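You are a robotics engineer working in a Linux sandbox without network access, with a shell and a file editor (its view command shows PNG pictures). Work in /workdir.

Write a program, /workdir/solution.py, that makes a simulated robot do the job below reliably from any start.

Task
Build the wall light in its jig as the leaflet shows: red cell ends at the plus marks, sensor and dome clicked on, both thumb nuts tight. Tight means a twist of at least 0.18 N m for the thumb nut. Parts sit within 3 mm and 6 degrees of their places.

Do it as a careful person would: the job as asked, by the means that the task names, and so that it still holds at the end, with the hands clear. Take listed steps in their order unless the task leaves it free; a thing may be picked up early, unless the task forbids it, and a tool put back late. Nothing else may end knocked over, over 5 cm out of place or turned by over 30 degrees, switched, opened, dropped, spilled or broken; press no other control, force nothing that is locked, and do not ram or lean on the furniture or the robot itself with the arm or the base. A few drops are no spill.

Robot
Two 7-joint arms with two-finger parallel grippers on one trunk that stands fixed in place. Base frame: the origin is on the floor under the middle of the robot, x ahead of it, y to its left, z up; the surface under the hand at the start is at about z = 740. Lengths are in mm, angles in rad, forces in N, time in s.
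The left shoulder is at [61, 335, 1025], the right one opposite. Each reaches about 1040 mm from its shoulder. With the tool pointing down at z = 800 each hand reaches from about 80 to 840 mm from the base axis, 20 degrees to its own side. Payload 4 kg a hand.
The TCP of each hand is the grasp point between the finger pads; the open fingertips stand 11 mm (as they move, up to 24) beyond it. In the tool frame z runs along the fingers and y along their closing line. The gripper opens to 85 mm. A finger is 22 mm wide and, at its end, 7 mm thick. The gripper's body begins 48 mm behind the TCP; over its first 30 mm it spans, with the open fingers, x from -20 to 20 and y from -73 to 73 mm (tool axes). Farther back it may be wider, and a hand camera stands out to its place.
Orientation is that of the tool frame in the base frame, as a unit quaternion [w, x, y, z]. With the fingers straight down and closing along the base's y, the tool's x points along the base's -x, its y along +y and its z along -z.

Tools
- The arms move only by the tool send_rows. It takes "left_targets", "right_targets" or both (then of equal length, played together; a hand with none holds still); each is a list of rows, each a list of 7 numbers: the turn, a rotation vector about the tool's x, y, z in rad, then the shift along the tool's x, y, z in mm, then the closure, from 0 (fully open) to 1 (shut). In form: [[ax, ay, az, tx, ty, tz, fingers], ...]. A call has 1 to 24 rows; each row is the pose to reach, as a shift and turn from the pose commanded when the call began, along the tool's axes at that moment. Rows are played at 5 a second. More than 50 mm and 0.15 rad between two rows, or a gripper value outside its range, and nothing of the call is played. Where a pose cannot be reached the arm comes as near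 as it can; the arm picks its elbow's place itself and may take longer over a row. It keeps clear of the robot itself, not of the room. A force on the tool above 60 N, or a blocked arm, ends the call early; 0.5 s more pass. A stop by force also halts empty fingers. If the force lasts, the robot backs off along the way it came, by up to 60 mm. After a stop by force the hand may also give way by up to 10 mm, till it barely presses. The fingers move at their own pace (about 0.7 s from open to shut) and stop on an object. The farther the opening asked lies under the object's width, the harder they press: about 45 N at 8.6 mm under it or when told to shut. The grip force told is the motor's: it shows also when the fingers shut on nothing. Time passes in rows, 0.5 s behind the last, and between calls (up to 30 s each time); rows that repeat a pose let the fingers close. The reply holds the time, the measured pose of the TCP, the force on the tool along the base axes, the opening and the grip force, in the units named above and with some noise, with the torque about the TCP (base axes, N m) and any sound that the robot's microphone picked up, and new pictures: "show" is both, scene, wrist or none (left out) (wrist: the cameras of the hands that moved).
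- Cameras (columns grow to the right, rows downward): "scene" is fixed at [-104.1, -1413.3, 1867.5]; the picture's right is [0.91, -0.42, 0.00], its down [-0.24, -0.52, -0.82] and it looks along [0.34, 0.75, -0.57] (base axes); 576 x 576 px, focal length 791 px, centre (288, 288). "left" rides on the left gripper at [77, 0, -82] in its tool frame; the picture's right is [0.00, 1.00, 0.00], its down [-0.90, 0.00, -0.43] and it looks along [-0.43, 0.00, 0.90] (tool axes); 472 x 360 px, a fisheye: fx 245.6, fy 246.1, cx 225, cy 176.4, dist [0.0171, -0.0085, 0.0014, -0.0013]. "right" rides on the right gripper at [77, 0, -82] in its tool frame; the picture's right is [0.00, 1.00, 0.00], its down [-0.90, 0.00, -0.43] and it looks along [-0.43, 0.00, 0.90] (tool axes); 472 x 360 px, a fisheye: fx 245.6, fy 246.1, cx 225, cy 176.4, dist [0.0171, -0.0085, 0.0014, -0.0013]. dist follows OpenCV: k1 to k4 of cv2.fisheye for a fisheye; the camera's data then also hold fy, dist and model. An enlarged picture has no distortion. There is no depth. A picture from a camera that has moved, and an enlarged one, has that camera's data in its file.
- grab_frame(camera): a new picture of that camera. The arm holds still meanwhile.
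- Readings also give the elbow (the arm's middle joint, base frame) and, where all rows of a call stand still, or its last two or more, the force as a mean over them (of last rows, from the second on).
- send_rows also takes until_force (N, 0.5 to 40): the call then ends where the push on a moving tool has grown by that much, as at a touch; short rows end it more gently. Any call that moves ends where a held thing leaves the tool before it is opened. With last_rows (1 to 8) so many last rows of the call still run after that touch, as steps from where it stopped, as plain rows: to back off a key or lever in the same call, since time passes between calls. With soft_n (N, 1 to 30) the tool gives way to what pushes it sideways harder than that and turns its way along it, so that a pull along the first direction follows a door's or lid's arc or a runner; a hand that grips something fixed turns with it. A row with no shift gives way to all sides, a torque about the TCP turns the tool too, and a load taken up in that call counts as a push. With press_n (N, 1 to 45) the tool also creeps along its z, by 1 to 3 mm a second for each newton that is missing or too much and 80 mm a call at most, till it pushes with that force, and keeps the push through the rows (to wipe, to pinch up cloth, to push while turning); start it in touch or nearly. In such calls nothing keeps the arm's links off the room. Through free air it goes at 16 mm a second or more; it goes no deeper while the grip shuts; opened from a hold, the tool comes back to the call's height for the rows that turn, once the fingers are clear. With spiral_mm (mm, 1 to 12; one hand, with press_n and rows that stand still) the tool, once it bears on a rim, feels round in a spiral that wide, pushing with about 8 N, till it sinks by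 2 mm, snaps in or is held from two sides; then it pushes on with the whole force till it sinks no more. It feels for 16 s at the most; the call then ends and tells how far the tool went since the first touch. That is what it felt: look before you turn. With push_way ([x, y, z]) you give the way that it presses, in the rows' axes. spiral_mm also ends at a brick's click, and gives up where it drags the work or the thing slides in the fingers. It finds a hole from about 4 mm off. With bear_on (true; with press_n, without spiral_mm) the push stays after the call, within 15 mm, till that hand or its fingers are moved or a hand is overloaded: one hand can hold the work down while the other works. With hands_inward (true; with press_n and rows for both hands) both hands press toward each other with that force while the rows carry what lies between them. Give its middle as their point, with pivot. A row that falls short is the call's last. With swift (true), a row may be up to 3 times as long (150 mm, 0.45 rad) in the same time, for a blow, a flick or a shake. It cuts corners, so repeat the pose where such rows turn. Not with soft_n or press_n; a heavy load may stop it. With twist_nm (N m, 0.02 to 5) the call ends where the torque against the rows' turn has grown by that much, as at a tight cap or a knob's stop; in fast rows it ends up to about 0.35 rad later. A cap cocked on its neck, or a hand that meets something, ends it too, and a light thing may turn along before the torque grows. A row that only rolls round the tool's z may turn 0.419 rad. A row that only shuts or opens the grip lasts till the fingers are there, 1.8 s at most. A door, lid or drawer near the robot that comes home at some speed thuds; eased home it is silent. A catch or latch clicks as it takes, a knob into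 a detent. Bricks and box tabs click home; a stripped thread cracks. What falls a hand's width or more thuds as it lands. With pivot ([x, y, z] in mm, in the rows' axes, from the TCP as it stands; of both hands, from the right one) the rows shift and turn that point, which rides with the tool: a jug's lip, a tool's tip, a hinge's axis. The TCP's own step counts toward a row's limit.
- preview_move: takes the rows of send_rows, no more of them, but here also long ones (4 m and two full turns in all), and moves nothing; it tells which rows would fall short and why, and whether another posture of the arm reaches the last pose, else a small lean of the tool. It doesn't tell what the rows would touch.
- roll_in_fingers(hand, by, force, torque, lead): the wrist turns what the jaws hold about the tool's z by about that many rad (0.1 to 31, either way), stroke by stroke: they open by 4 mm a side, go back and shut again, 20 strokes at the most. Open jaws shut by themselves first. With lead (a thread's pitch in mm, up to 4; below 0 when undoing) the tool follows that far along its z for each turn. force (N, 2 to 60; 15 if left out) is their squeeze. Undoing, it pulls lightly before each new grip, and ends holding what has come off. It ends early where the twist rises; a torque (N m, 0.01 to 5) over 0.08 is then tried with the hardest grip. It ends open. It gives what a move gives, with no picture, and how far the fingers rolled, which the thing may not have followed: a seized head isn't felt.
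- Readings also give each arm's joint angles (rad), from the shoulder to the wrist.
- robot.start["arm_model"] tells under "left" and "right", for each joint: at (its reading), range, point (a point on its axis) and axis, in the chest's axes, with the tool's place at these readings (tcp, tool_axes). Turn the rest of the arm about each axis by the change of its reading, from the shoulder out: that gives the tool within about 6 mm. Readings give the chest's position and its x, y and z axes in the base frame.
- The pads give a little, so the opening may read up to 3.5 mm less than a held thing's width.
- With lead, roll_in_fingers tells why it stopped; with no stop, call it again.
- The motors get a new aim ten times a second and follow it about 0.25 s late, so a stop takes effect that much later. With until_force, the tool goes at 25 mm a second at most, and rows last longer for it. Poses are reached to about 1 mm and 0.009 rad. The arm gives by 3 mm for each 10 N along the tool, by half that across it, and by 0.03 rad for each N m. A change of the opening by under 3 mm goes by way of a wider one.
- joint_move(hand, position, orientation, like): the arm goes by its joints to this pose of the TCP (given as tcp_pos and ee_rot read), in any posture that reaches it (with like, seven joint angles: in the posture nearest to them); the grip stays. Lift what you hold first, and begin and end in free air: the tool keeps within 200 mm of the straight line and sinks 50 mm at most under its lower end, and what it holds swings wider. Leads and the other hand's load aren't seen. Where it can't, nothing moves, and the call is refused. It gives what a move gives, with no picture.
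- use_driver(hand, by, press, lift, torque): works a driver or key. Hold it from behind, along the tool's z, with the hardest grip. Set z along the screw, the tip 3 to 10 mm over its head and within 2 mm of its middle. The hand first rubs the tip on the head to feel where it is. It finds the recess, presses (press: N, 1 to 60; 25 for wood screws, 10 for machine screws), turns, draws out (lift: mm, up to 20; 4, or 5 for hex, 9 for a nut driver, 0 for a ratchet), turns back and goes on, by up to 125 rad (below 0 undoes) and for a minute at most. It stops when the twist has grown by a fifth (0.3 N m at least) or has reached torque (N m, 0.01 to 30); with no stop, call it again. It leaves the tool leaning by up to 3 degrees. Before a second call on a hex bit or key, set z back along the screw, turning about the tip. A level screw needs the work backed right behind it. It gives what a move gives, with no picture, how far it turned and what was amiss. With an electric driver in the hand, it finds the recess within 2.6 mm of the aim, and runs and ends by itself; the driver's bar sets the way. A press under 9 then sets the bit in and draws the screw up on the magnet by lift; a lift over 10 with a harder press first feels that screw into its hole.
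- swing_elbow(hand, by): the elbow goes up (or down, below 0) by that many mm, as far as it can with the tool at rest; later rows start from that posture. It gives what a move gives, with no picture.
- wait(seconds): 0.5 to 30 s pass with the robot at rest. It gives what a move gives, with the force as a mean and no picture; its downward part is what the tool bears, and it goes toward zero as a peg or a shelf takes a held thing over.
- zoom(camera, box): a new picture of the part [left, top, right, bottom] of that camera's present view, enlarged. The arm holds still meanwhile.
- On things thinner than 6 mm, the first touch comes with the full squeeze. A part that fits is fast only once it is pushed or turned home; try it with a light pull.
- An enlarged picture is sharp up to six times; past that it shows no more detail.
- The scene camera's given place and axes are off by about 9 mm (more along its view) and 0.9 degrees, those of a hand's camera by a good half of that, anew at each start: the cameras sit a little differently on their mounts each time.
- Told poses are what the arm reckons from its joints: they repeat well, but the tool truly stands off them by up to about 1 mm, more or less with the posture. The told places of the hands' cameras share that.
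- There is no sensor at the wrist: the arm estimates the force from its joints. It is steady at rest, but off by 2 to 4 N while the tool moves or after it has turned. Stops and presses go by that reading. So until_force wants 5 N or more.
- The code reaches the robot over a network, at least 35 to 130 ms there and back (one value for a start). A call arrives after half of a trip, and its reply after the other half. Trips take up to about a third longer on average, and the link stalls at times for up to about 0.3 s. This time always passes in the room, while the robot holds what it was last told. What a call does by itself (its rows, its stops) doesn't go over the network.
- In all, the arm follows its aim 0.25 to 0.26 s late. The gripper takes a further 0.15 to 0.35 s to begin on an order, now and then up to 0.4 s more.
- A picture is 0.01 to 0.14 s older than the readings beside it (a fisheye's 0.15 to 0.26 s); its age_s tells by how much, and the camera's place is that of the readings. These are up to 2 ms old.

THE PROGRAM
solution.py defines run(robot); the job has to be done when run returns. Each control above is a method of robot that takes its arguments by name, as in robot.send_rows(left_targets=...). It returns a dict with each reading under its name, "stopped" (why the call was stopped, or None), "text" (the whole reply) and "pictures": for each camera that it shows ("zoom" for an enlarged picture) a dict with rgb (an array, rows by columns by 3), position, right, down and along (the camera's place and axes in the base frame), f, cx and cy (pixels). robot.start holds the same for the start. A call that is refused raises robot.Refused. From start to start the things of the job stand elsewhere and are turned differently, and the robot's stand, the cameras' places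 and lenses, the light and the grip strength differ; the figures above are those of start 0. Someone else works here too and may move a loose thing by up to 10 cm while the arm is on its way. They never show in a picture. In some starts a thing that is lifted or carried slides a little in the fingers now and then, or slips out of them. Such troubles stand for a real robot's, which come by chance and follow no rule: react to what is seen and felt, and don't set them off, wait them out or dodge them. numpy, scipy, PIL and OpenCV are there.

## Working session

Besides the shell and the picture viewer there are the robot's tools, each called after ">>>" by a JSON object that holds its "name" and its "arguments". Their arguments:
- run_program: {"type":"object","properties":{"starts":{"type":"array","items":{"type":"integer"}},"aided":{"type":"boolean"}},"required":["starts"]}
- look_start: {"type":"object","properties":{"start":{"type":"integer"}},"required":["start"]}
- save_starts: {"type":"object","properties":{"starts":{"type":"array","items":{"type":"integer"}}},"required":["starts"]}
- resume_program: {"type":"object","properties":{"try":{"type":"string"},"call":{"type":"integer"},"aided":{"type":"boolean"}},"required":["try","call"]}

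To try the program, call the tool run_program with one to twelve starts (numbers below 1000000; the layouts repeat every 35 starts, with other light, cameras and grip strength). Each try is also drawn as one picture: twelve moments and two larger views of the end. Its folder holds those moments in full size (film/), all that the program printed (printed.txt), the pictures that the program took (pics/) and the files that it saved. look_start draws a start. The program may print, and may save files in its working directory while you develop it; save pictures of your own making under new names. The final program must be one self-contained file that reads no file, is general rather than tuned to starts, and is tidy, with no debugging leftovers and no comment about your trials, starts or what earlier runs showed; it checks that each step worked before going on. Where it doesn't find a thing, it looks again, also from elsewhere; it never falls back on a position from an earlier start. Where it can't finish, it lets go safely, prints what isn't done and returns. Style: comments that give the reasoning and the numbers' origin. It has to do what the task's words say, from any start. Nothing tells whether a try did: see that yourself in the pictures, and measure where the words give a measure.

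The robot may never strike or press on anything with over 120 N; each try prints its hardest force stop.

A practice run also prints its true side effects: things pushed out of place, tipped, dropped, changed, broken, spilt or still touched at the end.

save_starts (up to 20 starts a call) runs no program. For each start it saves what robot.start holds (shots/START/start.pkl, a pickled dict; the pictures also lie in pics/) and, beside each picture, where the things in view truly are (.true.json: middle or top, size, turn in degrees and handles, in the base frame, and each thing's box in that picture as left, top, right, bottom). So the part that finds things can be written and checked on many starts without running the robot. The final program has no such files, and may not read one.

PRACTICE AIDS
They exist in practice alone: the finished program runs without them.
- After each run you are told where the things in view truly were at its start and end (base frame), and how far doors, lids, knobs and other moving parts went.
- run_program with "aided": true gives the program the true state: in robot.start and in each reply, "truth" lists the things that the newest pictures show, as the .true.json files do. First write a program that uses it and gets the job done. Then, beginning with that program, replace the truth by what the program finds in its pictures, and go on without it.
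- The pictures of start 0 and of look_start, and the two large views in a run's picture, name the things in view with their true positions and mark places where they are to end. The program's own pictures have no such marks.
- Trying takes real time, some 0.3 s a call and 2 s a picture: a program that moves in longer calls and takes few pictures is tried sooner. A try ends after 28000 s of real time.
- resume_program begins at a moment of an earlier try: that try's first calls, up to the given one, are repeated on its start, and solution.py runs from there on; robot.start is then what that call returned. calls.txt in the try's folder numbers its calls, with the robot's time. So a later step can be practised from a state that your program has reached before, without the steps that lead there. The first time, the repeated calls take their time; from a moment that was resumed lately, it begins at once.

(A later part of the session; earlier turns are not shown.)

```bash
        beyond = (grip.middle - grip.tips - drop) / -at[2, 2] if beyond is None else beyond
        choices.append((cost, at @ flat(aside, 0, beyond - tip_reach(grip.width))))
    for yaw in {CASE: (0, np.pi), CELL: (0, np.pi), BOARD: (0, np.pi / 2)}.get(kind, (0,)):
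        for slide, pitch, roll in itertools.product({0, grip.slide, -grip.slide}, np.linspace(-LEAN, LEAN, 13),
                                                    set(np.linspace(-1, 1, 9) * grip.roll)):
            add(2 * bool(slide) + 8 * abs(pitch) + 12 * pitch ** 2 + 30 * abs(roll), slide, yaw, pitch, roll, 0)
        add(5, 0, yaw, 0, 0, 0, 0.7)  # by the very tips, as a strip needs that lies flat on the mat
        if kind.radius < 40:  # from the side or from below, for a part that has tipped over
            for pitch, side, aside, beyond in itertools.product(np.arange(0.65, 2.7, 0.1), BOTH, (0, 6, -6), (6, 3.5, 1)):
                add(9 + 10 * pitch + abs(aside) / 6 - beyond / 2, 0, yaw, side * pitch, 0, aside, beyond)
    return sorted(choices, key=lambda choice: choice[0])


class Plan(typing.NamedTuple):
    cost: float
    arm: Arm
    hand: np.ndarray  # the tool's pose at the grip
    opening: float
    held: np.ndarray  # the part's pose in the tool's frame


def turning(arm, start, goal):
    """A small cost for turning the hand, which takes time."""
    first, last = (arm.bearing(at) + wrap(lean_and_yaw(at)[1] - arm.bearing(at)) for at in (start, goal))
    return 0.3 * abs(last - first)


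def plan_setting(arm, kind, held, start, seats, relief):
    """(cost, the tool's pose) to set down a part held this way. Of a tipped part, as far upright as the lean allows."""
    grip, options = GRIPS[kind], []
    for at in seats:
        hand = at @ inv(held)
        lean, yaw = lean_and_yaw(hand)
        if norm(lean) > LEAN + 0.04 and kind.radius < 40:
            hand = hand_pose((0, 0, 0), yaw, LEAN * unit(lean))
            points = apply(hand, np.r_[apply(held, kind.corners), hand_points(round(grip.width + 5))[0]])
            hand[:3, 3] = at[:3, 3] - (*(hand @ held)[:2, 3], points[:, 2].min())
        cost = arm.strain(raised(hand, grip.entry + 20))
        if cost < np.inf:
            cost += relief.crowding(hand, grip.width + 5) + turning(arm, start, hand)
        options.append((cost, hand))
    return min(options, key=lambda option: option[0])


def plan_grip(arms, thing, around, seats, at_seat, lean):
    """The easiest way to take a thing such that the same hand can set it on a seat, or None.
    `lean` is how far the fingers may be off the thing's own upright."""
    kind, best = thing.kind, None
    width = GRIPS[kind].width
    for plainness, grip in grip_choices(kind):
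        if best and plainness > best.cost:
            break
        for arm in arms if -grip[2, 2] > np.cos(lean) else ():
            options = []
            for at in alike(kind, thing.pose):
                hand = at @ grip
                strain = max(arm.strain(hand), arm.strain(raised(hand, HOVER)))
                if strain < np.inf and apply(hand, hand_points(round(width))[0])[:, 2].min() > around.table - 1.5:
                    options += [(strain + turning(arm, arm.pose, hand) + around.crowding(hand, width + spare) + 8 / spare,
                                 hand, width + spare) for spare in (18, 10, 6)]
            if options:
                cost, hand, opening = min(options, key=lambda option: option[0])
                cost += plainness + plan_setting(arm, kind, inv(grip), hand, seats, at_seat)[0]
                if cost < (best.cost if best else np.inf):
                    best = Plan(cost, arm, hand, opening, inv(grip))
    return best


def cheapest_way(points, cost):
    """The way from the first of these points to the second, through neighbours, with the least summed cost."""
    a, b = cKDTree(points).query_pairs(28, output_type='ndarray').T
    graph = sparse.coo_matrix(((norm(points[a] - points[b], axis=1) + 0.1) * (cost[a] + cost[b]), (a, b)), (len(points),) * 2)
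    following, way = sparse.csgraph.dijkstra(graph, False, 1, True)[1], [0]
    while way[-1] > 1 or len(way) == 1:
        way.append(max(following[way[-1]], 1))
    return points[way]


def plan_carry(arm, goal, relief):
    """Poses that take the load to above the goal. It stays low and over the bare mat as long as it can, so that
    it comes to no harm and does none if it slips, and the hand turns where it is well away from the leaflet."""
    ends = np.array([arm.aim[:3, 3], goal[:3, 3]])
    points = np.r_[ends, Chart(ends.min(0) - 180, ends.max(0) + 180, 12).points(0).reshape(-1, 3)]
    points[:, 2] = relief.table
    out = norm((points - arm.shoulder)[:, :2], axis=1)
    way = cheapest_way(points, 1 + 5 * ramp(-relief.clearance(points, 25), 0, 40) * (arm.load.kind.radius < 100)
                       + 5 * ramp(relief.room(points), 130, 30) + 20 * (out > max(*out[:2], 640)) + 20 * (points[:, 0] < 330))
    steps = norm(np.diff(way, axis=0), axis=1) + 0.1
    shares = steps * (0.05 + ramp(relief.room(way[1:]), 60, 130))
    shares /= shares.sum()
    angle, turned = arm.turning_to(goal)
    rows = np.r_[0, np.cumsum(np.maximum(steps / 26, angle * shares / 0.14))]
    samples = [np.interp(np.linspace(0, rows[-1], int(rows[-1]) + 2), rows, values)
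               for values in (way[:, 0], way[:, 1], np.r_[0, np.cumsum(shares)])]
    hands = np.array([turned((x, y, 0), share) for x, y, share in zip(*samples)])
    kind = arm.load.kind
    swept = apply(hands, np.concatenate([apply(arm.held, np.r_[kind.corners, kind.shape.edges[::4, 0]]), *hand_points(round(arm.width))]))
    # 23 mm clears every small part, even one that has been moved since it was seen.
    heights = np.maximum(9 - relief.clearance(swept, 14), relief.table + 23 - swept[..., 2]).max(1)
    heights = ndimage.grey_dilation(heights, structure=[-90, -60, -30, 0, 0, 0, -30, -60, -90], mode='nearest')
    return plumb(arm.aim, heights[0]) + [raised(hand, height) for hand, height in zip(hands, heights)]


E
cat > src/07_job.py <<'E'
# --------------------------------------------------------------------------------------- the bench

class Bench:
    """What lies where, and the looks that it takes to know."""

    def __init__(self, robot):
        self.call = Link(robot)
        self.arms = [Arm(self.call, robot.start, side) for side in ('left', 'right')]
        self.table = 740.0
        self.chart = Chart((180, -660), (1060, 720), 2)  # all that the hands can reach
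        self.room_map = np.full(self.chart.size, 1000.0)
        self.fixed, self.loose = [], []

    def carrier(self, kind):
        return next(thing for thing in self.fixed if thing.kind is kind)

    def relief(self, spot, but=None, half=200):
        things = [thing for thing in self.fixed + self.loose if thing is not but]
        return Relief(things, spot, half, self.table, functools.partial(self.chart.read, self.room_map))

    def covers(self, thing):
        """What may hide a thing from a camera."""
        return [(other.kind.shape, other.pose) for other in self.fixed + self.loose if other is not thing
                and other.pose[2, 3] + other.kind.height > thing.pose[2, 3] + 2
                and norm(other.middle - thing.middle) < other.kind.radius + thing.kind.radius + 30]

    def measure(self, view, thing, spread, spans):
        """A thing's pose in a close-up, and the match: above 1 where it is, under 0.6 where it is not."""
        at, support = fit([view], thing.kind.shape, thing.pose, spread, spans, self.covers(thing))
        if thing.kind is CELL:
            (plus, minus), = view.read(view.rgb, view.project(apply(at, [(26, 0, 18), (-26, 0, 18)]))[None]) @ (1, -1, 0)
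            at = at @ flat(yaw=np.pi * (minus > max(plus, 0) + 25))  # the edges hardly tell which end is red
        return at, support / thing.kind.crisp

    def park(self, arm):
        rest = hand_pose((300, 410 * arm.sign, 980), -1.2 * arm.sign)
        if not close(arm.pose, rest, 30, 1):
            arm.travel(rest, self.table + 120)

    def clear_of(self, arm):
        """Take the other arm out of this one's way."""
        self.park(self.arms[arm is self.arms[0]])

    def look_with_both(self, x, y, z, yaw, opening):
        routes = {}
        for arm in self.arms:
            arm.asked = opening
            routes[arm] = arm.line(arm.aim, hand_pose((x, arm.sign * y, z), -arm.sign * yaw), 60, 0.3)
        count = max(map(len, routes.values())) + 2
        reply = self.call('send_rows', swift=True, show='wrist', **{
            f'{arm.side}_targets': arm.rows(poses + poses[-1:] * (count - len(poses))) for arm, poses in routes.items()})
        for arm, poses in routes.items():
            arm.follow(reply, poses[-1])
        return [arm.view(reply['pictures'][arm.side]) for arm in self.arms]

    def survey(self):
        """Look over the whole bench, find how the cameras truly sit on the hands, and list the things."""
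        rounds = [[arm.first_view for arm in self.arms], self.look_with_both(400, 300, 990, 2.9, 0)]
        pads = [arm.zoom(apply(arm.pose @ PAD_SIDE, PADS.edges[:, 0]), 14) for arm in self.arms]
        for arm, close_up in zip(self.arms, pads):
            arm.mount = mount_from_pads(close_up)
        rounds.append(self.look_with_both(670, 410, 960, 1.7, 85))

        def find(wanted):
            for pair in rounds:
                for arm, view in zip(self.arms, pair):
                    view.pose = view.hand @ arm.mount
            return find_things(sum(rounds, []), wanted, self.chart, self.table)
        for x, y, yaw in ((670, 170, 1.9), (520, 200, 1.2), (400, 250, 0.5)):
            rounds.append(self.look_with_both(x, y, 960, yaw, 85))
            jigs = [jig for jig in find({JIG: 1}) if jig.score > 1.2]
            if jigs:
                break
        else:
            raise Stuck('the jig is nowhere to be seen')
        heights = []
        for arm, close_up, views in zip(self.arms, pads, zip(*rounds)):
            arm.mount, at = calibrate(close_up, views, jigs[0].pose, arm.mount)
            heights.append(at[2, 3] - RESTS_AT[JIG])
        self.table = np.mean(heights)
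        found = find(KIT) + jigs
        for kind, count in KIT.items():
            (self.loose if kind in GRIPS else self.fixed).extend([thing for thing in found if thing.kind is kind][:count])
        jig = self.carrier(JIG)
        jig.pose = min(alike(JIG, jig.pose), key=lambda at: at[1, 0])  # the leaflet has the board's bay on the right
        self.map_room(sum(rounds, []))

    def map_room(self, views):
        """What is neither mat nor a known thing, and runs off the chart, is the leaflet's stand or a wall."""
        other = (colours(top_view(views, self.chart, self.table))['mat'] < 0.5).astype(np.uint8)
        for thing in self.fixed + self.loose:
            self.chart.fill(other, apply(thing.pose, thing.kind.corners + 8 * np.sign(thing.kind.corners)), 0)
        _, patches = cv2.connectedComponents(cv2.morphologyEx(other, cv2.MORPH_OPEN, np.ones((25, 25))))
        tall = np.isin(patches, patches[-1]) & (patches > 0) & (self.chart.points(0)[..., 0] > 350)
        self.room_map = self.chart.cell * (ndimage.distance_transform_edt(~tall) - ndimage.distance_transform_edt(tall))

    def look_down(self, spot, earlier=()):
        """Bring a camera over a spot, well away from where the earlier views were taken. Gives its arm."""
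        def cost(option):
            arm, hand = option
            eye = (hand @ arm.mount)[:3, 3]
            return (arm.strain(hand) + turning(arm, arm.aim, hand) + norm(hand[:3, 3] - arm.aim[:3, 3]) / 300
                    + 6 * norm(hand[:2, 2]) + 20 * ramp(self.chart.read(self.room_map, hand[:3, 3]), 110, 40)
                    + sum(15 * ramp(norm(eye - view.pose[:3, 3]), 130, 30) for view in earlier))
        arm, hand = min(((arm, hand_pose((*spot[:2], self.table), yaw, lean * np.cross(unit(spot - arm.shoulder), UP))
                          @ flat(25, 0, -200)) for arm in self.arms for yaw in np.arange(12) * np.pi / 6
                         for lean in (0, 0.25, 0.5)), key=cost)
        if cost((arm, hand)) > 40:
            raise Failed('no hand can look at that spot')
        self.clear_of(arm)
        arm.asked = 85
        arm.travel(hand, self.table + 120)
        return arm

    def examine(self, kind, spot):
        """Look at a spot from two sides for a thing of this kind that isn't known yet, however it lies."""
        relief = self.relief(spot)
        top = self.table - relief.clearance(np.r_[spot[:2], self.table], 25)
        heights = np.arange(self.table + 1, min(top, self.table + 58) + min(kind.radius, 35), 3)
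        spot, views = np.r_[spot[:2], heights.mean()], []
        for _ in range(2):
            arm = self.look_down(spot, views)
            views.append(arm.zoom(spot[None], kind.radius + 45) if kind.radius < 100 else arm.frame())

        def possible(thing):
            points = np.r_[thing.points, apply(thing.pose, kind.corners)]
            return (points[:, 2].min() > self.table - 3 and relief.clearance(points, 2).min() < 3.5 and not any(
                other.kind.radius < 2 * kind.radius and norm(other.middle - thing.middle) < 8 for other in self.fixed + self.loose))
        thing = locate(views, kind, spot, heights, self.covers(Thing(kind, flat(*spot[:2], self.table))), possible)
        if thing and kind is CELL and abs(thing.pose[2, 0]) < 0.9:  # its roll about its own axis is no matter
            along = thing.pose[:3, 0]
            across = unit(np.cross(UP, along))
            thing.pose = pose(thing.middle, np.c_[along, across, np.cross(along, across)]) @ flat(z=-9)
        if thing and tilt_of(thing.pose) < 3 / kind.radius and abs(thing.pose[2, 3] - self.table) < 2.5:
            thing.pose = flat(*thing.middle[:2], self.table, yaw_of(thing.pose))
        return thing

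    def search_for(self, kind, trail):
        """Find a thing that has gone astray: along its trail, then all over the mat, then on the jig."""
        jig = self.carrier(JIG)
        trail = np.array(trail[::-1] or [jig.middle])

        def thinned(spots, distance):
            kept = []
            for spot in spots:
                if all(norm((spot - other)[:2]) > distance for other in kept):
                    kept.append(spot)
                    yield spot

        def nearest_first(spots):
            return sorted(spots, key=lambda spot: norm((trail - spot)[:, :2], axis=1).min())

        def on_the_mat(middle):
            try:
                view, chart = self.look_down(middle).frame(), Chart(middle - 230, middle + 230, 2)
            except Failed:
                return []
            things = self.fixed + self.loose
            upright = [new.middle for new in find_things([view], {kind: KIT[kind]}, chart, self.table) if new.score > 1.3
                       and not any(old.kind is not RACK and old.covers(new.middle) for old in things)]
            return nearest_first(upright + strange_spots(view, kind, things, chart, self.table))

        def suspects():
            far = []
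            for middle in thinned(trail, 170):
                for spot in on_the_mat(middle):
                    if norm((trail - spot)[:, :2], axis=1).min() < 115:
                        yield spot
                    else:
                        far.append(spot)
            yield from (spot for spot in trail if any(thing.covers(spot, 10) for thing in self.fixed + self.loose))
            yield from far
            yield from nearest_first(apply(jig.pose, [(x, 0, 0) for x in range(-125, 126, 50)]))
            for middle in nearest_first(np.array([(x, y, self.table) for x in (360, 680) for y in range(-450, 560, 250)])):
                yield from on_the_mat(middle)
        for spot in itertools.islice(thinned(suspects(), 22 + kind.radius / 4), 40):
            with contextlib.suppress(Failed):
                thing = self.examine(kind, spot)
                if thing:
                    self.loose.append(thing)
                    return
        raise Stuck(f'a {kind.name} is nowhere to be seen')


E
cat > src/08_job.py <<'E'
# ----------------------------------------------------------------------------------------- the job

class Step(typing.NamedTuple):
    """A part, and where it sits on its carrier. `clicks` is how many parts are clicked on once it is."""
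    kind: Kind
    carrier: Kind
    x: float
    z: float
    clicks: int = 0


STEPS = [Step(CASE, JIG, 0, 0),
         Step(BOARD, CASE, 104.8, 4), *[Step(CELL, CASE, x, 4) for x in BAYS],
         Step(STRIP, CASE, 0, 25),
         Step(SENSOR, STRIP, 0, 1.6, 1),
         *[Step(CUP, STRIP, x, 1.6) for x in sorted(LEDS)],
         *[Step(LENS, STRIP, x, 9.6) for x in (-65, 65)],
         Step(HOOD, CASE, 0, 12),
         Step(DOME, HOOD, 0, 37, 2), *[Step(NUT, HOOD, x, 37) for x in STUDS]]


class Job(Bench):
    def __init__(self, robot):
        super().__init__(robot)
        self.done, self.tight = {}, set()
        self.trail = []  # where the part in hand has been
        self.disturbed = False  # whether something may have fallen on the lamp

    def seat(self, step):
        return self.carrier(step.carrier).pose @ flat(step.x, 0, step.z)

    def sits(self, thing, step):
        """Whether a thing is in its seat, with a margin to the 3 mm and 6 degrees asked, and fast if it has to be."""
        return (thing.kind is step.kind and self.call.clicks >= step.clicks and (step.kind is not NUT or step in self.tight)
                and close(thing.pose, nearest_alike(step.kind, self.seat(step), thing.pose), 2.7, 0.085))

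    # ---- taking a part

    def free_spot(self, thing):
        """Poses on an empty bit of the mat in front of the jig, which both arms reach with ease."""
        kind, jig = thing.kind, self.carrier(JIG)
        yaws = (np.pi / 2, -np.pi / 2) if kind.radius > 100 else np.arange(12) * np.pi / 6
        spots = Chart((340, -160), np.array((jig.middle[0] - 100, 140)), 10).points(self.table).reshape(-1, 3)
        outline = np.concatenate([apply(flat(yaw=yaw), kind.shape.edges[::15, 0]) for yaw in yaws])[:, :2]
        others = cKDTree(np.concatenate([other.points[:, :2] for other in self.fixed + self.loose if other is not thing]))
        room = others.query(spots[:, None, :2] + outline)[0].min(1)
        spot = spots[np.argmax(np.minimum(room, 50) - norm(spots - thing.middle, axis=1) / 50 - abs(spots[:, 1]) / 40)]
        return [flat(*spot, yaw) for yaw in yaws]

    def choose(self, step):
        """The thing to take next, how, and where to put it down if it can't go straight to its seat.
        What has fallen on the jig comes first."""
        strays = [thing for thing in self.loose if self.carrier(JIG).covers(thing.middle)]
        things = sorted(strays, key=lambda thing: thing.points[:, 2].max())[-1:]
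        options = []
        for stop_over in (False, True):
            for thing in things or [thing for thing in self.loose if thing.kind is step.kind]:
                if stop_over:
                    seats, lean = self.free_spot(thing), np.pi
                elif thing.kind is step.kind and tilt_of(thing.pose) < 0.35:
                    seats, lean = alike(step.kind, self.seat(step)), 0.05 if step.kind is NUT else LEAN + 0.03
                else:
                    continue
                spot = seats[0][:3, 3]
                plan = plan_grip(self.arms, thing, self.relief(thing.middle, thing), seats, self.relief(spot, thing), lean)
                if plan:
                    doubt, detour = 10 * ramp(thing.score, 1.6, 1.2), 6 + 100 * (norm(spot - thing.middle) < 40)
                    options.append((plan.cost + doubt + detour * stop_over, thing, plan, seats if stop_over else None))
            if any(option[0] < (8 if step.kind.radius < 100 else 30) for option in options):
                break
        return min(options, key=lambda option: option[0], default=[None] * 4)[1:]

    def inspect(self, thing, plan):
        """Look at a thing from above its grip. True if it lies as planned."""
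        arm, kind = plan.arm, thing.kind
        self.clear_of(arm)
        arm.asked = plan.opening
        arm.travel(raised(plan.hand, HOVER), self.table + 115)
        planned = thing.pose = plan.hand @ plan.held
        view = arm.zoom(thing.points, 14)
        if tilt_of(planned) > 0.03 and kind is not CELL:
            spread, spans = (2, 2, 2, 0.03, 0.03, 0.03), (3, 3, 3, 0, 0, 0)
        else:  # from afar the turn of the two square parts is unsure, and a cell may lie askew on its rack
            turn = np.pi / kind.ways if kind in (BOARD, SENSOR) else 6 / kind.radius * bool(kind.ways)
            spread = (9, 9, 4, 0, 0.1, turn) if kind is CELL else (9, 9, 1, 0.003, 0.003, turn)
            spans = (10, 10, 0, 0, 0, turn)
        at, match = self.measure(view, thing, spread, spans)
        if match < 0.8:
            raise Failed(f'the {kind.name} is not where it was seen')
        thing.pose, thing.score = at, 2.5
        return norm(apply(at, kind.corners) - apply(planned, kind.corners), axis=1).max() < 7

    def pick(self, thing, plan):
        arm, kind, grip = plan.arm, thing.kind, GRIPS[thing.kind]
        hand = thing.pose @ inv(plan.held)
        if not close(arm.aim, hand, np.inf, 0.1):
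            arm.move(raised(hand, HOVER - 15))
        flat_strip = kind is STRIP and apply(hand, (0, 0, tip_reach(grip.width)))[2] < self.table + 2
        if arm.lower(hand, 9, past=2.0 * flat_strip) > 3:
            arm.shunned.append(hand)
            raise Failed(f'the fingers met something above the {kind.name}')
        arm.set_opening(grip.width - 9)  # the full squeeze
        if abs(arm.width - grip.width) > 4.5:
            raise Failed(f'the fingers closed to {arm.width:.0f} mm where the {kind.name} was')
        held = inv(arm.pose) @ thing.pose
        thing.pose = arm.pose @ flat(y=-apply(held, (0, 0, grip.middle))[1]) @ held  # the fingers centre it
        if tilt_of(thing.pose) < 0.35:
            spread = (2, 0.5, 0.4, 0.005 * (kind is not CELL), 0.005, 0.03 * bool(kind.ways))
            thing.pose, match = self.measure(arm.zoom(thing.points, 6), thing, spread, (5, 1, 0, 0, 0, 0))
            if match < 0.6:
                raise Failed(f'the {kind.name} does not show between the fingers as it should')
        arm.load, arm.held = thing, inv(arm.pose) @ thing.pose

    def carry(self, arm, goal, descend=True):
        """Take the load to a goal, or to as low above it as is safe from all sides."""
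        poses = plan_carry(arm, goal, self.relief(arm.pose[:3, 3] / 2 + goal[:3, 3] / 2, arm.load, 700))
        if descend or poses[-1][2, 3] < goal[2, 3]:
            poses += plumb(poses[-1], goal[2, 3])
        try:
            arm.go(poses)
        finally:
            reached = np.argmin([norm(at[:3, 3] - arm.pose[:3, 3]) for at in poses])
            self.trail += [(at @ arm.held)[:3, 3] for at in poses[:reached + 1]]
            arm.load.pose = arm.pose @ arm.held

    def put_down(self, arm, spots):
        thing, spot = arm.load, spots[0][:3, 3]
        _, hand = plan_setting(arm, thing.kind, arm.held, arm.pose, spots, self.relief(spot, thing))
        self.carry(arm, raised(hand, 20))
        arm.lower(hand, 6, past=1)
        thing.pose = hand @ arm.held
        arm.let_go()
        if tilt_of(thing.pose) < 0.6:  # from there it falls on its foot
            thing.pose = flat(*thing.pose[:2, 3], self.table, yaw_of(thing.pose))
        else:
            self.loose.remove(thing)
            self.search_for(thing.kind, [spot])

    # ---- seating a part

    def aim(self, arm, step):
        """Bring the part near its seat and measure both from one spot, so that the errors of arm and camera
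        cancel. Gives the hand's pose that seats the part."""
        thing, kind, carrier = arm.load, step.kind, self.carrier(step.carrier)
        seat = self.seat(step)
        _, hand = plan_setting(arm, kind, arm.held, arm.pose, alike(kind, seat), self.relief(seat[:3, 3], thing))
        above = raised(hand, GRIPS[kind].entry + 20)
        spot = apply(seat, [(x, y, 0) for x in np.linspace(-1, 1, 15) * (kind.radius + 10) for y in (-27, 27)])
        if kind.radius > 40:  # a long part would hide its seat, so it is held to one side
            sides = [flat(85 * side, -kind.radius / 3 * np.sign(hand[1, 0])) @ above for side in BOTH]
            self.carry(arm, min(sides, key=lambda at: arm.strain(at) + abs(at[0, 3] - arm.pose[0, 3]) / 100), False)
            views = [arm.zoom(thing.points, 6), arm.zoom(spot, 15)]
        else:
            self.carry(arm, above)
            views = [arm.zoom(np.r_[thing.points, spot], 4)]
        self.check_hold(arm, views[0])
        at, match = self.measure(views[-1], carrier, (2, 2, 1, 0.002, 0.002, 0.01), (3, 3, 1, 0, 0, 0))
        if match < 0.6:
            raise Failed(f'the {carrier.kind.name} does not show as it should')
        carrier.pose = flat(*at[:3, 3], yaw_of(at))
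        seat = at @ flat(step.x, 0, step.z)
        if kind is NUT:  # the stud has play in the hood's hole
            seat = fit(views, STUD.shape, seat, (0.7, 0.7, 0.2, 0, 0, 0), (1.5, 1.5, 0, 0, 0, 0), [(NUT.shape, thing.pose)])[0]
        return nearest_alike(kind, seat, thing.pose) @ inv(arm.held)

    def check_hold(self, arm, view):
        """Measure the part in the hand anew. Its depth and pitch show poorly, so they are kept unless it has slid."""
        thing, kind = arm.load, arm.load.kind
        roll, turn = kind is not CELL, 0.03 * bool(kind.ways)
        level = pose(turn=(0, 0, yaw_of(inv(arm.held)))) if not kind.ways else np.eye(4)
        thing.pose = arm.pose @ arm.held @ level
        kept, match = self.measure(view, thing, (1, 0.5, 0.3, 0.005 * roll, 0.005, turn), None)
        slid, better = self.measure(view, thing, (5, 1, 5, 0.05 * roll, 0.2, turn), (6, 1, 6, 0, 8 / (kind.radius + 15), 0))
        if max(match, better) < 0.6:
            raise Failed(f'the {kind.name} does not show in the hand as it should')
        thing.pose = slid if better > match + 0.08 else kept
        arm.held = inv(arm.pose) @ thing.pose

    def insert(self, arm, step, hand, radius):
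        """Lower the part into its seat. Where it catches on a rim, lift it a little and try round about."""
        arm.move(raised(hand, arm.aim[2, 3] - hand[2, 3]))
        allowed = 8 if step.kind is NUT else 1.7  # a nut slides down the stud's tip to 6 mm above the hood
        for x, y, _ in [(0, 0, 0), (0, 0, 0), *disc(2 * radius, 0, n=6)[[0, 3, 1, 4, 2, 5]]]:
            goal = flat(x, y) @ hand
            if arm.aim[2, 3] - hand[2, 3] < GRIPS[step.kind].entry + 10:
                arm.move(raised(goal, arm.pose[2, 3] - hand[2, 3] + 2.5))
            gap = arm.lower(goal, 9 if step.clicks else 7, past=5 if step.clicks else 2)
            if arm.empty or (self.call.clicks >= step.clicks if step.clicks else gap < allowed):
                return True
        return False

    def screw(self, arm, step, hand):
        arm.load = None
        for _ in range(4):
            why = arm.roll(31, torque=0.3, lead=0.9)
            if 'twist' in why:
                self.tight.add(step)
                return
            if why:
                raise Failed(f'the nut did not go on: {why}')

    def look_at_seat(self, arm, thing, step):
        """Measure a part and its carrier in one close-up. True if the part shows there."""
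        kind, carrier = step.kind, self.carrier(step.carrier)
        view = arm.zoom(thing.points, 18)
        at, match = self.measure(view, carrier, (1.5, 1.5, 1, 0.002, 0.002, 0.008), (2, 2, 0, 0, 0, 0))
        if match > 0.8:
            carrier.pose = flat(*at[:3, 3], yaw_of(at))
        spread = (2, 2, 1.5, 0.03 * (kind is not CELL), 0.03, 0.05 * bool(kind.ways))
        thing.pose, match = self.measure(view, thing, spread, (2, 2, 0, 0, 0, 0))
        return match > 0.7

    def place(self, arm, step):
        thing = arm.load
        for radius in (0.8, 1.6):
            hand = self.aim(arm, step)
            if self.insert(arm, step, hand, radius):
                break
        else:
            raise Failed(f'the {step.kind.name} does not go into its seat')
        self.trail.append(self.seat(step)[:3, 3])
        thing.pose = arm.pose @ arm.held
        if step.kind is NUT:
            self.screw(arm, step, hand)
            thing.pose = hand @ arm.held
        arm.let_go()
        if not self.look_at_seat(arm, thing, step):
            raise Failed(f'the {step.kind.name} does not show in its seat')

    # ---- mishaps

    def recover(self, arm, thing):
        """Set down what is still in the hand, or else look for it."""
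        self.disturbed |= any(self.carrier(JIG).covers(spot, thing.kind.radius) for spot in self.trail[1:])
        if arm.load and not arm.empty:
            with contextlib.suppress(Failed):
                self.put_down(arm, self.free_spot(thing))
                return
        arm.let_go()
        self.loose.remove(thing)
        self.search_for(thing.kind, self.trail)

    def undo(self, step):
        """Count a part as loose again, with all that lies on it."""
        thing = self.done[step]
        for other in STEPS[STEPS.index(step):]:
            upper = self.done.get(other)
            if upper and (upper.covers(thing.middle) or thing.covers(upper.middle)):
                if other in self.tight or self.call.clicks >= other.clicks > 0:
                    raise Stuck(f'the {step.kind.name} is out of place, and the {other.kind.name} is already fast')
                self.fixed.remove(upper)
                self.loose.append(self.done.pop(other))

    def review(self):
        """After a fall on the lamp, see whether the parts that lie open are still in their seats."""
        self.disturbed = False
        for step, thing in list(self.done.items()):
            above = [self.done[other] for other in STEPS[STEPS.index(step) + 1:] if other in self.done]
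            if step.kind in (BOARD, CELL, CUP, LENS) and not any(other.covers(thing.middle) for other in above):
                if not (self.look_at_seat(self.look_down(thing.middle), thing, step) and self.sits(thing, step)):
                    print(f'A {step.kind.name} has left its seat.')
                    self.undo(step)
                    self.loose.remove(thing)
                    self.search_for(step.kind, [thing.middle])

    def attempt(self, step):
        """Move one thing, toward getting this step done."""
        if self.disturbed and not any(self.carrier(JIG).covers(thing.middle) for thing in self.loose):
            self.review()
            return
        thing, plan, spots = self.choose(step)
        if not thing:
            self.loose = [thing for thing in self.loose if thing.kind is not step.kind]
            self.search_for(step.kind, [])
            return
        self.trail = [thing.middle]
        try:
            if self.inspect(thing, plan):
                self.pick(thing, plan)
                if spots:
                    self.put_down(plan.arm, spots)
                else:
                    self.place(plan.arm, step)
        except Failed as trouble:
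            print(f'Trying again: {trouble}.')
            self.recover(plan.arm, thing)

    def next_step(self):
        for step in STEPS:
            if step in self.done and self.call.clicks < step.clicks:
                print(f'The {step.kind.name} has popped off.')
                self.undo(step)
            if step not in self.done:
                thing = next((thing for thing in self.loose if self.sits(thing, step)), None)
                if not thing:
                    return step
                self.loose.remove(thing)
                self.fixed.append(thing)
                self.done[step] = thing
        return None

    def build(self):
        self.survey()
        tries = dict.fromkeys(STEPS, 0)
        while step := self.next_step():
            tries[step] += 1
            if tries[step] > 14:
                raise Stuck(f'the {step.kind.name} would not go in place')
            self.attempt(step)

    def withdraw(self):
        for arm in self.arms:
            with contextlib.suppress(Failed, Stuck):
                if arm.load:
                    self.put_down(arm, self.free_spot(arm.load))
            with contextlib.suppress(Failed):
                self.park(arm)


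def run(robot):
    job = Job(robot)
    try:
        job.build()
        print('The wall light is built.')
    except (Failed, Stuck) as trouble:
        print(f'Giving up: {trouble}. Not done:', ', '.join(step.kind.name for step in STEPS if step not in job.done))
    job.withdraw()
E
cd dev; python - <<'E'
s=open('hook.py').read()
a=s.index("_wrap(Job, 'pick'")
s=s[:a]+'''_wrap(Job, 'pick', lambda r, b, job, t, p: _say(f'  gripped w={p.arm.width} dheld={_six(inv(p.held) @ p.arm.held)} F={p.arm.force}'))
_wrap(Job, 'inspect', None, lambda job, t, p: _say(f'PICK {t.kind.name} {t.middle.round()} tilt={np.degrees(tilt_of(t.pose)):.0f} {p.arm.side} cost={p.cost:.1f} open={p.opening:.0f} lean={np.degrees(lean_and_yaw(inv(p.held))[0]).round()} yaw={np.degrees(lean_and_yaw(p.hand)[1]):.0f}'))
_wrap(Job, 'survey', lambda r, b, job: (_say('SURVEY', round(job.table, 1), ' '.join(f'{t.kind.name.split()[-1]}({t.middle[0]:.0f},{t.middle[1]:.0f}){t.score:.1f}' for t in job.fixed + job.loose))))
_wrap(Arm, 'lower', lambda r, b, arm, goal, *a, **k: _say(f'  lowered err={(arm.pose[:3,3]-goal[:3,3]).round(1)} {(turn_of(arm.pose @ inv(goal))*1000).round().astype(int)} F={arm.force}'))
_wrap(Arm, 'roll', lambda r, b, arm, *a, **k: _say(f'  rolled d={(arm.pose[:3,3]-b).round(1)} F={arm.force} T={_R[-1][2][arm.side+"_torque"]}'), lambda arm, *a, **k: arm.pose[:3, 3])
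_wrap(Job, 'insert', lambda r, b, job, arm, step, *a: _say(f'INSERT {step.kind.name} ok={r} calls={_N[0]-b}'), lambda *a: _N[0])
_wrap(Job, 'check_hold', lambda r, b, job, arm, v: _say(f'  hold d={_six(inv(nearest_alike(arm.load.kind, b, arm.held)) @ arm.held)}'), lambda job, arm, v: arm.held)
_wrap(Job, 'put_down', None, lambda job, arm, spots: _say('PUTDOWN', spots[0][:3, 3].round()))
_wrap(Job, 'look_at_seat', lambda r, b, job, arm, t, step: _say(f'SEAT {t.kind.name} shows={r} sits={job.sits(t, step)} off={_six(inv(nearest_alike(t.kind, job.seat(step), t.pose)) @ t.pose)}'))
_X = []
def _exam(r, b, job, kind, spot):
    _X.append(dict(views=[len(_V) - 2, len(_V) - 1], kind=kind.name, spot=spot, things=_state(job), table=job.table, at=r and r.pose, truth=_R[-1][2].get('truth')))
    _say(f'EXAMINE#{len(_X)-1} v{len(_V)-1} {kind.name} {spot.round()} ->', r and f'{r.middle.round(1)} tilt={np.degrees(tilt_of(r.pose)):.0f} m={r.score-1:.2f}', f'cpu={_time.process_time()-b:.0f}')
_wrap(Job, 'examine', _exam, lambda *a: _time.process_time())
_S = {}; _ALL = list(STEPS)
def _snap(job, step, *a):
    k = _ALL.index(step); things = job.fixed + job.loose
    _say(f'STEP {k} {step.kind.name}')
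    _S[_N[0]] = dict(things=_state(job), scores=[t.score for t in things], done={_ALL.index(s): things.index(t) for s, t in job.done.items()}, clicks=job.call.clicks, tight=[_ALL.index(s) for s in job.tight], arms=[(a.mount, a.asked) for a in job.arms], table=job.table, room=job.room_map)
_wrap(Job, 'attempt', None, _snap)
_wrap(Arm, 'lift_elbow', lambda r, b, arm: _N[0] > b[0] and _say('  elbow', b[1], '->', arm.elbow), lambda arm: (_N[0], arm.elbow))
RESUME = None  # (run, call number in out.txt)
def _restore(job, snap):
    kinds = {k.name: k for k in KIT}
    job.table, job.room_map, job.call.clicks, job.tight = snap['table'], snap['room'], snap['clicks'], {_ALL[k] for k in snap['tight']}
    for a, s in zip(job.arms, snap['arms']): a.mount, a.asked = s
    for (n, p, fx), sc in zip(snap['things'], snap['scores']): (job.fixed if fx else job.loose).append(Thing(kinds[n], p, sc))
    job.done = {_ALL[k]: job.fixed[i] for k, i in snap['done'].items()}
_run = run
def run(robot):
    t0 = _time.time()
    try:
        if RESUME:
            Job.survey = lambda job: _restore(job, _pk.load(open(f'/workdir/runs/{RESUME[0]}/log.pkl', 'rb'))['snaps'][RESUME[1]])
        _run(_Robot(robot))
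    except Exception:
        _say(_tb.format_exc())
    finally:
        _say('END real', round(_time.time() - t0), 'cpu', round(_time.process_time())); _pk.dump(dict(views=_V, fits=_F, snaps=_S, calls=_R, start=robot.start, exams=_X), open('log.pkl', 'wb'))
'''
open('hook.py','w').write(s)
E
mv ../src/07_job.py ../src/07_bench.py; cat > t10.py <<'E'
from t import *
for run in ('011_start14','011_start11','011_start6'):
    t0=time.time(); j=Job(Replay(run)); j.survey(); print(run,j.table,' '.join(f'{t.kind.name.split()[-1]}{t.score:.1f}' for t in j.fixed+j.loose),time.time()-t0)
    for step in STEPS:
        t0=time.time(); th,p,spots=j.choose(step); arm=p.arm; arm.aim=arm.pose=p.hand; arm.load,arm.held=th,p.held; arm.width=GRIPS[th.kind].width
        arm.joints[6]=-arm.sign*wrap(lean_and_yaw(p.hand)[1]-arm.bearing(p.hand))
        seat=j.seat(step); c,hand=plan_setting(arm,th.kind,p.held,p.hand,spots or alike(th.kind,seat),j.relief(seat[:3,3],th)); t1=time.time()
        goal=raised(hand,GRIPS[th.kind].entry+20); P=plan_carry(arm,goal,j.relief(arm.pose[:3,3]/2+goal[:3,3]/2,th,700))
        d=[(norm(a[:3,3]-b[:3,3]),norm(turn_of(inv(a)@b))) for a,b in zip([p.hand]+P,P)]
        if run=='011_start14' or spots: print(f'{th.kind.name[-6:]} c={p.cost:.1f} {bool(spots)} {t1-t0:.1f}s {time.time()-t1:.1f}s',np.max(d,0).round(2),[int((h@p.held)[2,3]-740) for h in P])
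        th.pose=seat; j.loose.remove(th); j.fixed.append(th)
E
python t10.py
```

```text
011_start14 738.6674959643578 jig2.0 rack1.9 case1.8 board2.2 cell2.0 cell1.9 cell1.9 strip2.3 sensor2.2 cup1.9 cup1.8 cup1.8 cup1.7 cup1.7 cup1.7 lens2.2 lens1.9 hood2.2 nut2.1 nut2.0 dome1.9 10.635889053344727
k case c=0.5 False 0.0s 0.3s [25.78  0.01] [21, 21, 25, 25, 25, 25, 27, 27, 27, 27, 25, 25, 25, 25]
 board c=5.5 False 0.1s 0.3s [39.33  0.04] [21, 21, 21, 22, 22, 22, 21, 21, 21, 21, 25, 25, 25, 25, 21, 21, 45, 45, 45, 45, 75, 75]
cell c=2.4 False 0.2s 0.3s [26.14  0.06] [21, 21, 21, 21, 21, 21, 21, 21, 27, 27, 27, 27, 25, 21, 22, 23, 23, 23, 21, 21, 21, 25, 32, 36, 36]
cell c=2.0 False 0.1s 0.2s [27.29  0.11] [21, 21, 21, 21, 24, 25, 25, 25, 25, 25, 23, 21, 26, 36, 36, 36]
cell c=3.1 False 0.1s 0.3s [38.04  0.05] [21, 21, 21, 21, 21, 22, 22, 22, 25, 46, 76, 76]
 strip c=0.6 False 0.0s 0.3s [38.16  0.  ] [28, 45, 45, 45, 45, 45, 45, 45, 45, 75, 75, 75]
sensor c=0.5 False 0.0s 0.2s [28.27  0.01] [21, 21, 21, 21, 21, 21, 21, 21, 21, 21, 21, 21, 35, 45, 45, 45]
or cup c=0.5 False 0.7s 0.2s [29.71  0.  ] [21, 21, 21, 21, 38, 45, 45, 45]
or cup c=1.3 False 0.6s 0.2s [30.1  0. ] [21, 21, 21, 21, 21, 21, 21, 22, 22, 22, 21, 21, 21, 21, 38, 54, 57, 57]
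or cup c=1.1 False 0.4s 0.2s [32.86  0.  ] [20, 42, 42, 42, 42, 42, 21, 21, 21, 21, 21, 21, 22, 22, 22, 21, 21, 21, 38, 55, 57, 57]
or cup c=0.6 False 0.2s 0.3s [32.64  0.  ] [21, 21, 21, 21, 21, 21, 42, 45, 45, 45, 42, 21, 21, 21, 21, 21, 22, 22, 22, 22, 38, 52, 55, 55]
or cup c=0.6 False 0.1s 0.2s [25.86  0.  ] [21, 21, 21, 22, 22, 22, 21, 21, 21, 21, 28, 38, 42, 54, 57, 57]
or cup c=1.5 False 0.1s 0.2s [39.26  0.01] [21, 21, 21, 21, 21, 21, 34, 34, 42, 42, 42, 41, 32, 21, 21, 45, 75, 75, 75, 75]
lens c=2.5 False 0.1s 0.2s [18.57  0.14] [15, 32, 32, 48, 48, 48, 57, 57, 57, 57, 67, 67, 67]
lens c=2.0 False 0.0s 0.2s [38.26  0.08] [21, 21, 21, 21, 24, 54, 57, 67, 67]
hood c=1.0 False 0.0s 0.3s [34.34  0.01] [21, 21, 35, 59, 59, 75, 75, 75, 75, 75]
dome c=1.6 False 0.1s 0.2s [38.1  0. ] [21, 21, 21, 21, 21, 21, 21, 21, 21, 21, 21, 24, 24, 24, 24, 24, 24, 53, 63, 67, 67, 67]
mb nut c=0.4 False 0.1s 0.2s [38.79  0.  ] [21, 21, 21, 21, 21, 40, 70, 75, 75]
mb nut c=3.3 False 0.1s 0.3s [38.62  0.  ] [21, 21, 21, 21, 21, 21, 21, 21, 21, 21, 33, 63, 71, 75, 75]
011_start11 739.932521838721 jig2.0 rack2.0 case1.9 board1.0 cell1.9 cell1.9 cell1.8 strip2.3 sensor2.0 cup1.9 cup1.9 cup1.8 cup1.8 cup1.7 cup1.6 lens2.3 lens2.2 hood2.1 nut2.0 nut1.9 dome2.1 10.784340858459473
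011_start6 738.8513989763521 jig2.1 rack1.9 case1.9 board2.0 cell2.0 cell1.8 cell1.8 strip2.2 sensor2.2 cup1.8 cup1.8 cup1.7 cup1.7 cup1.7 cup1.7 lens2.3 lens2.2 hood2.1 nut2.0 nut2.0 dome2.0 10.860213994979858
```

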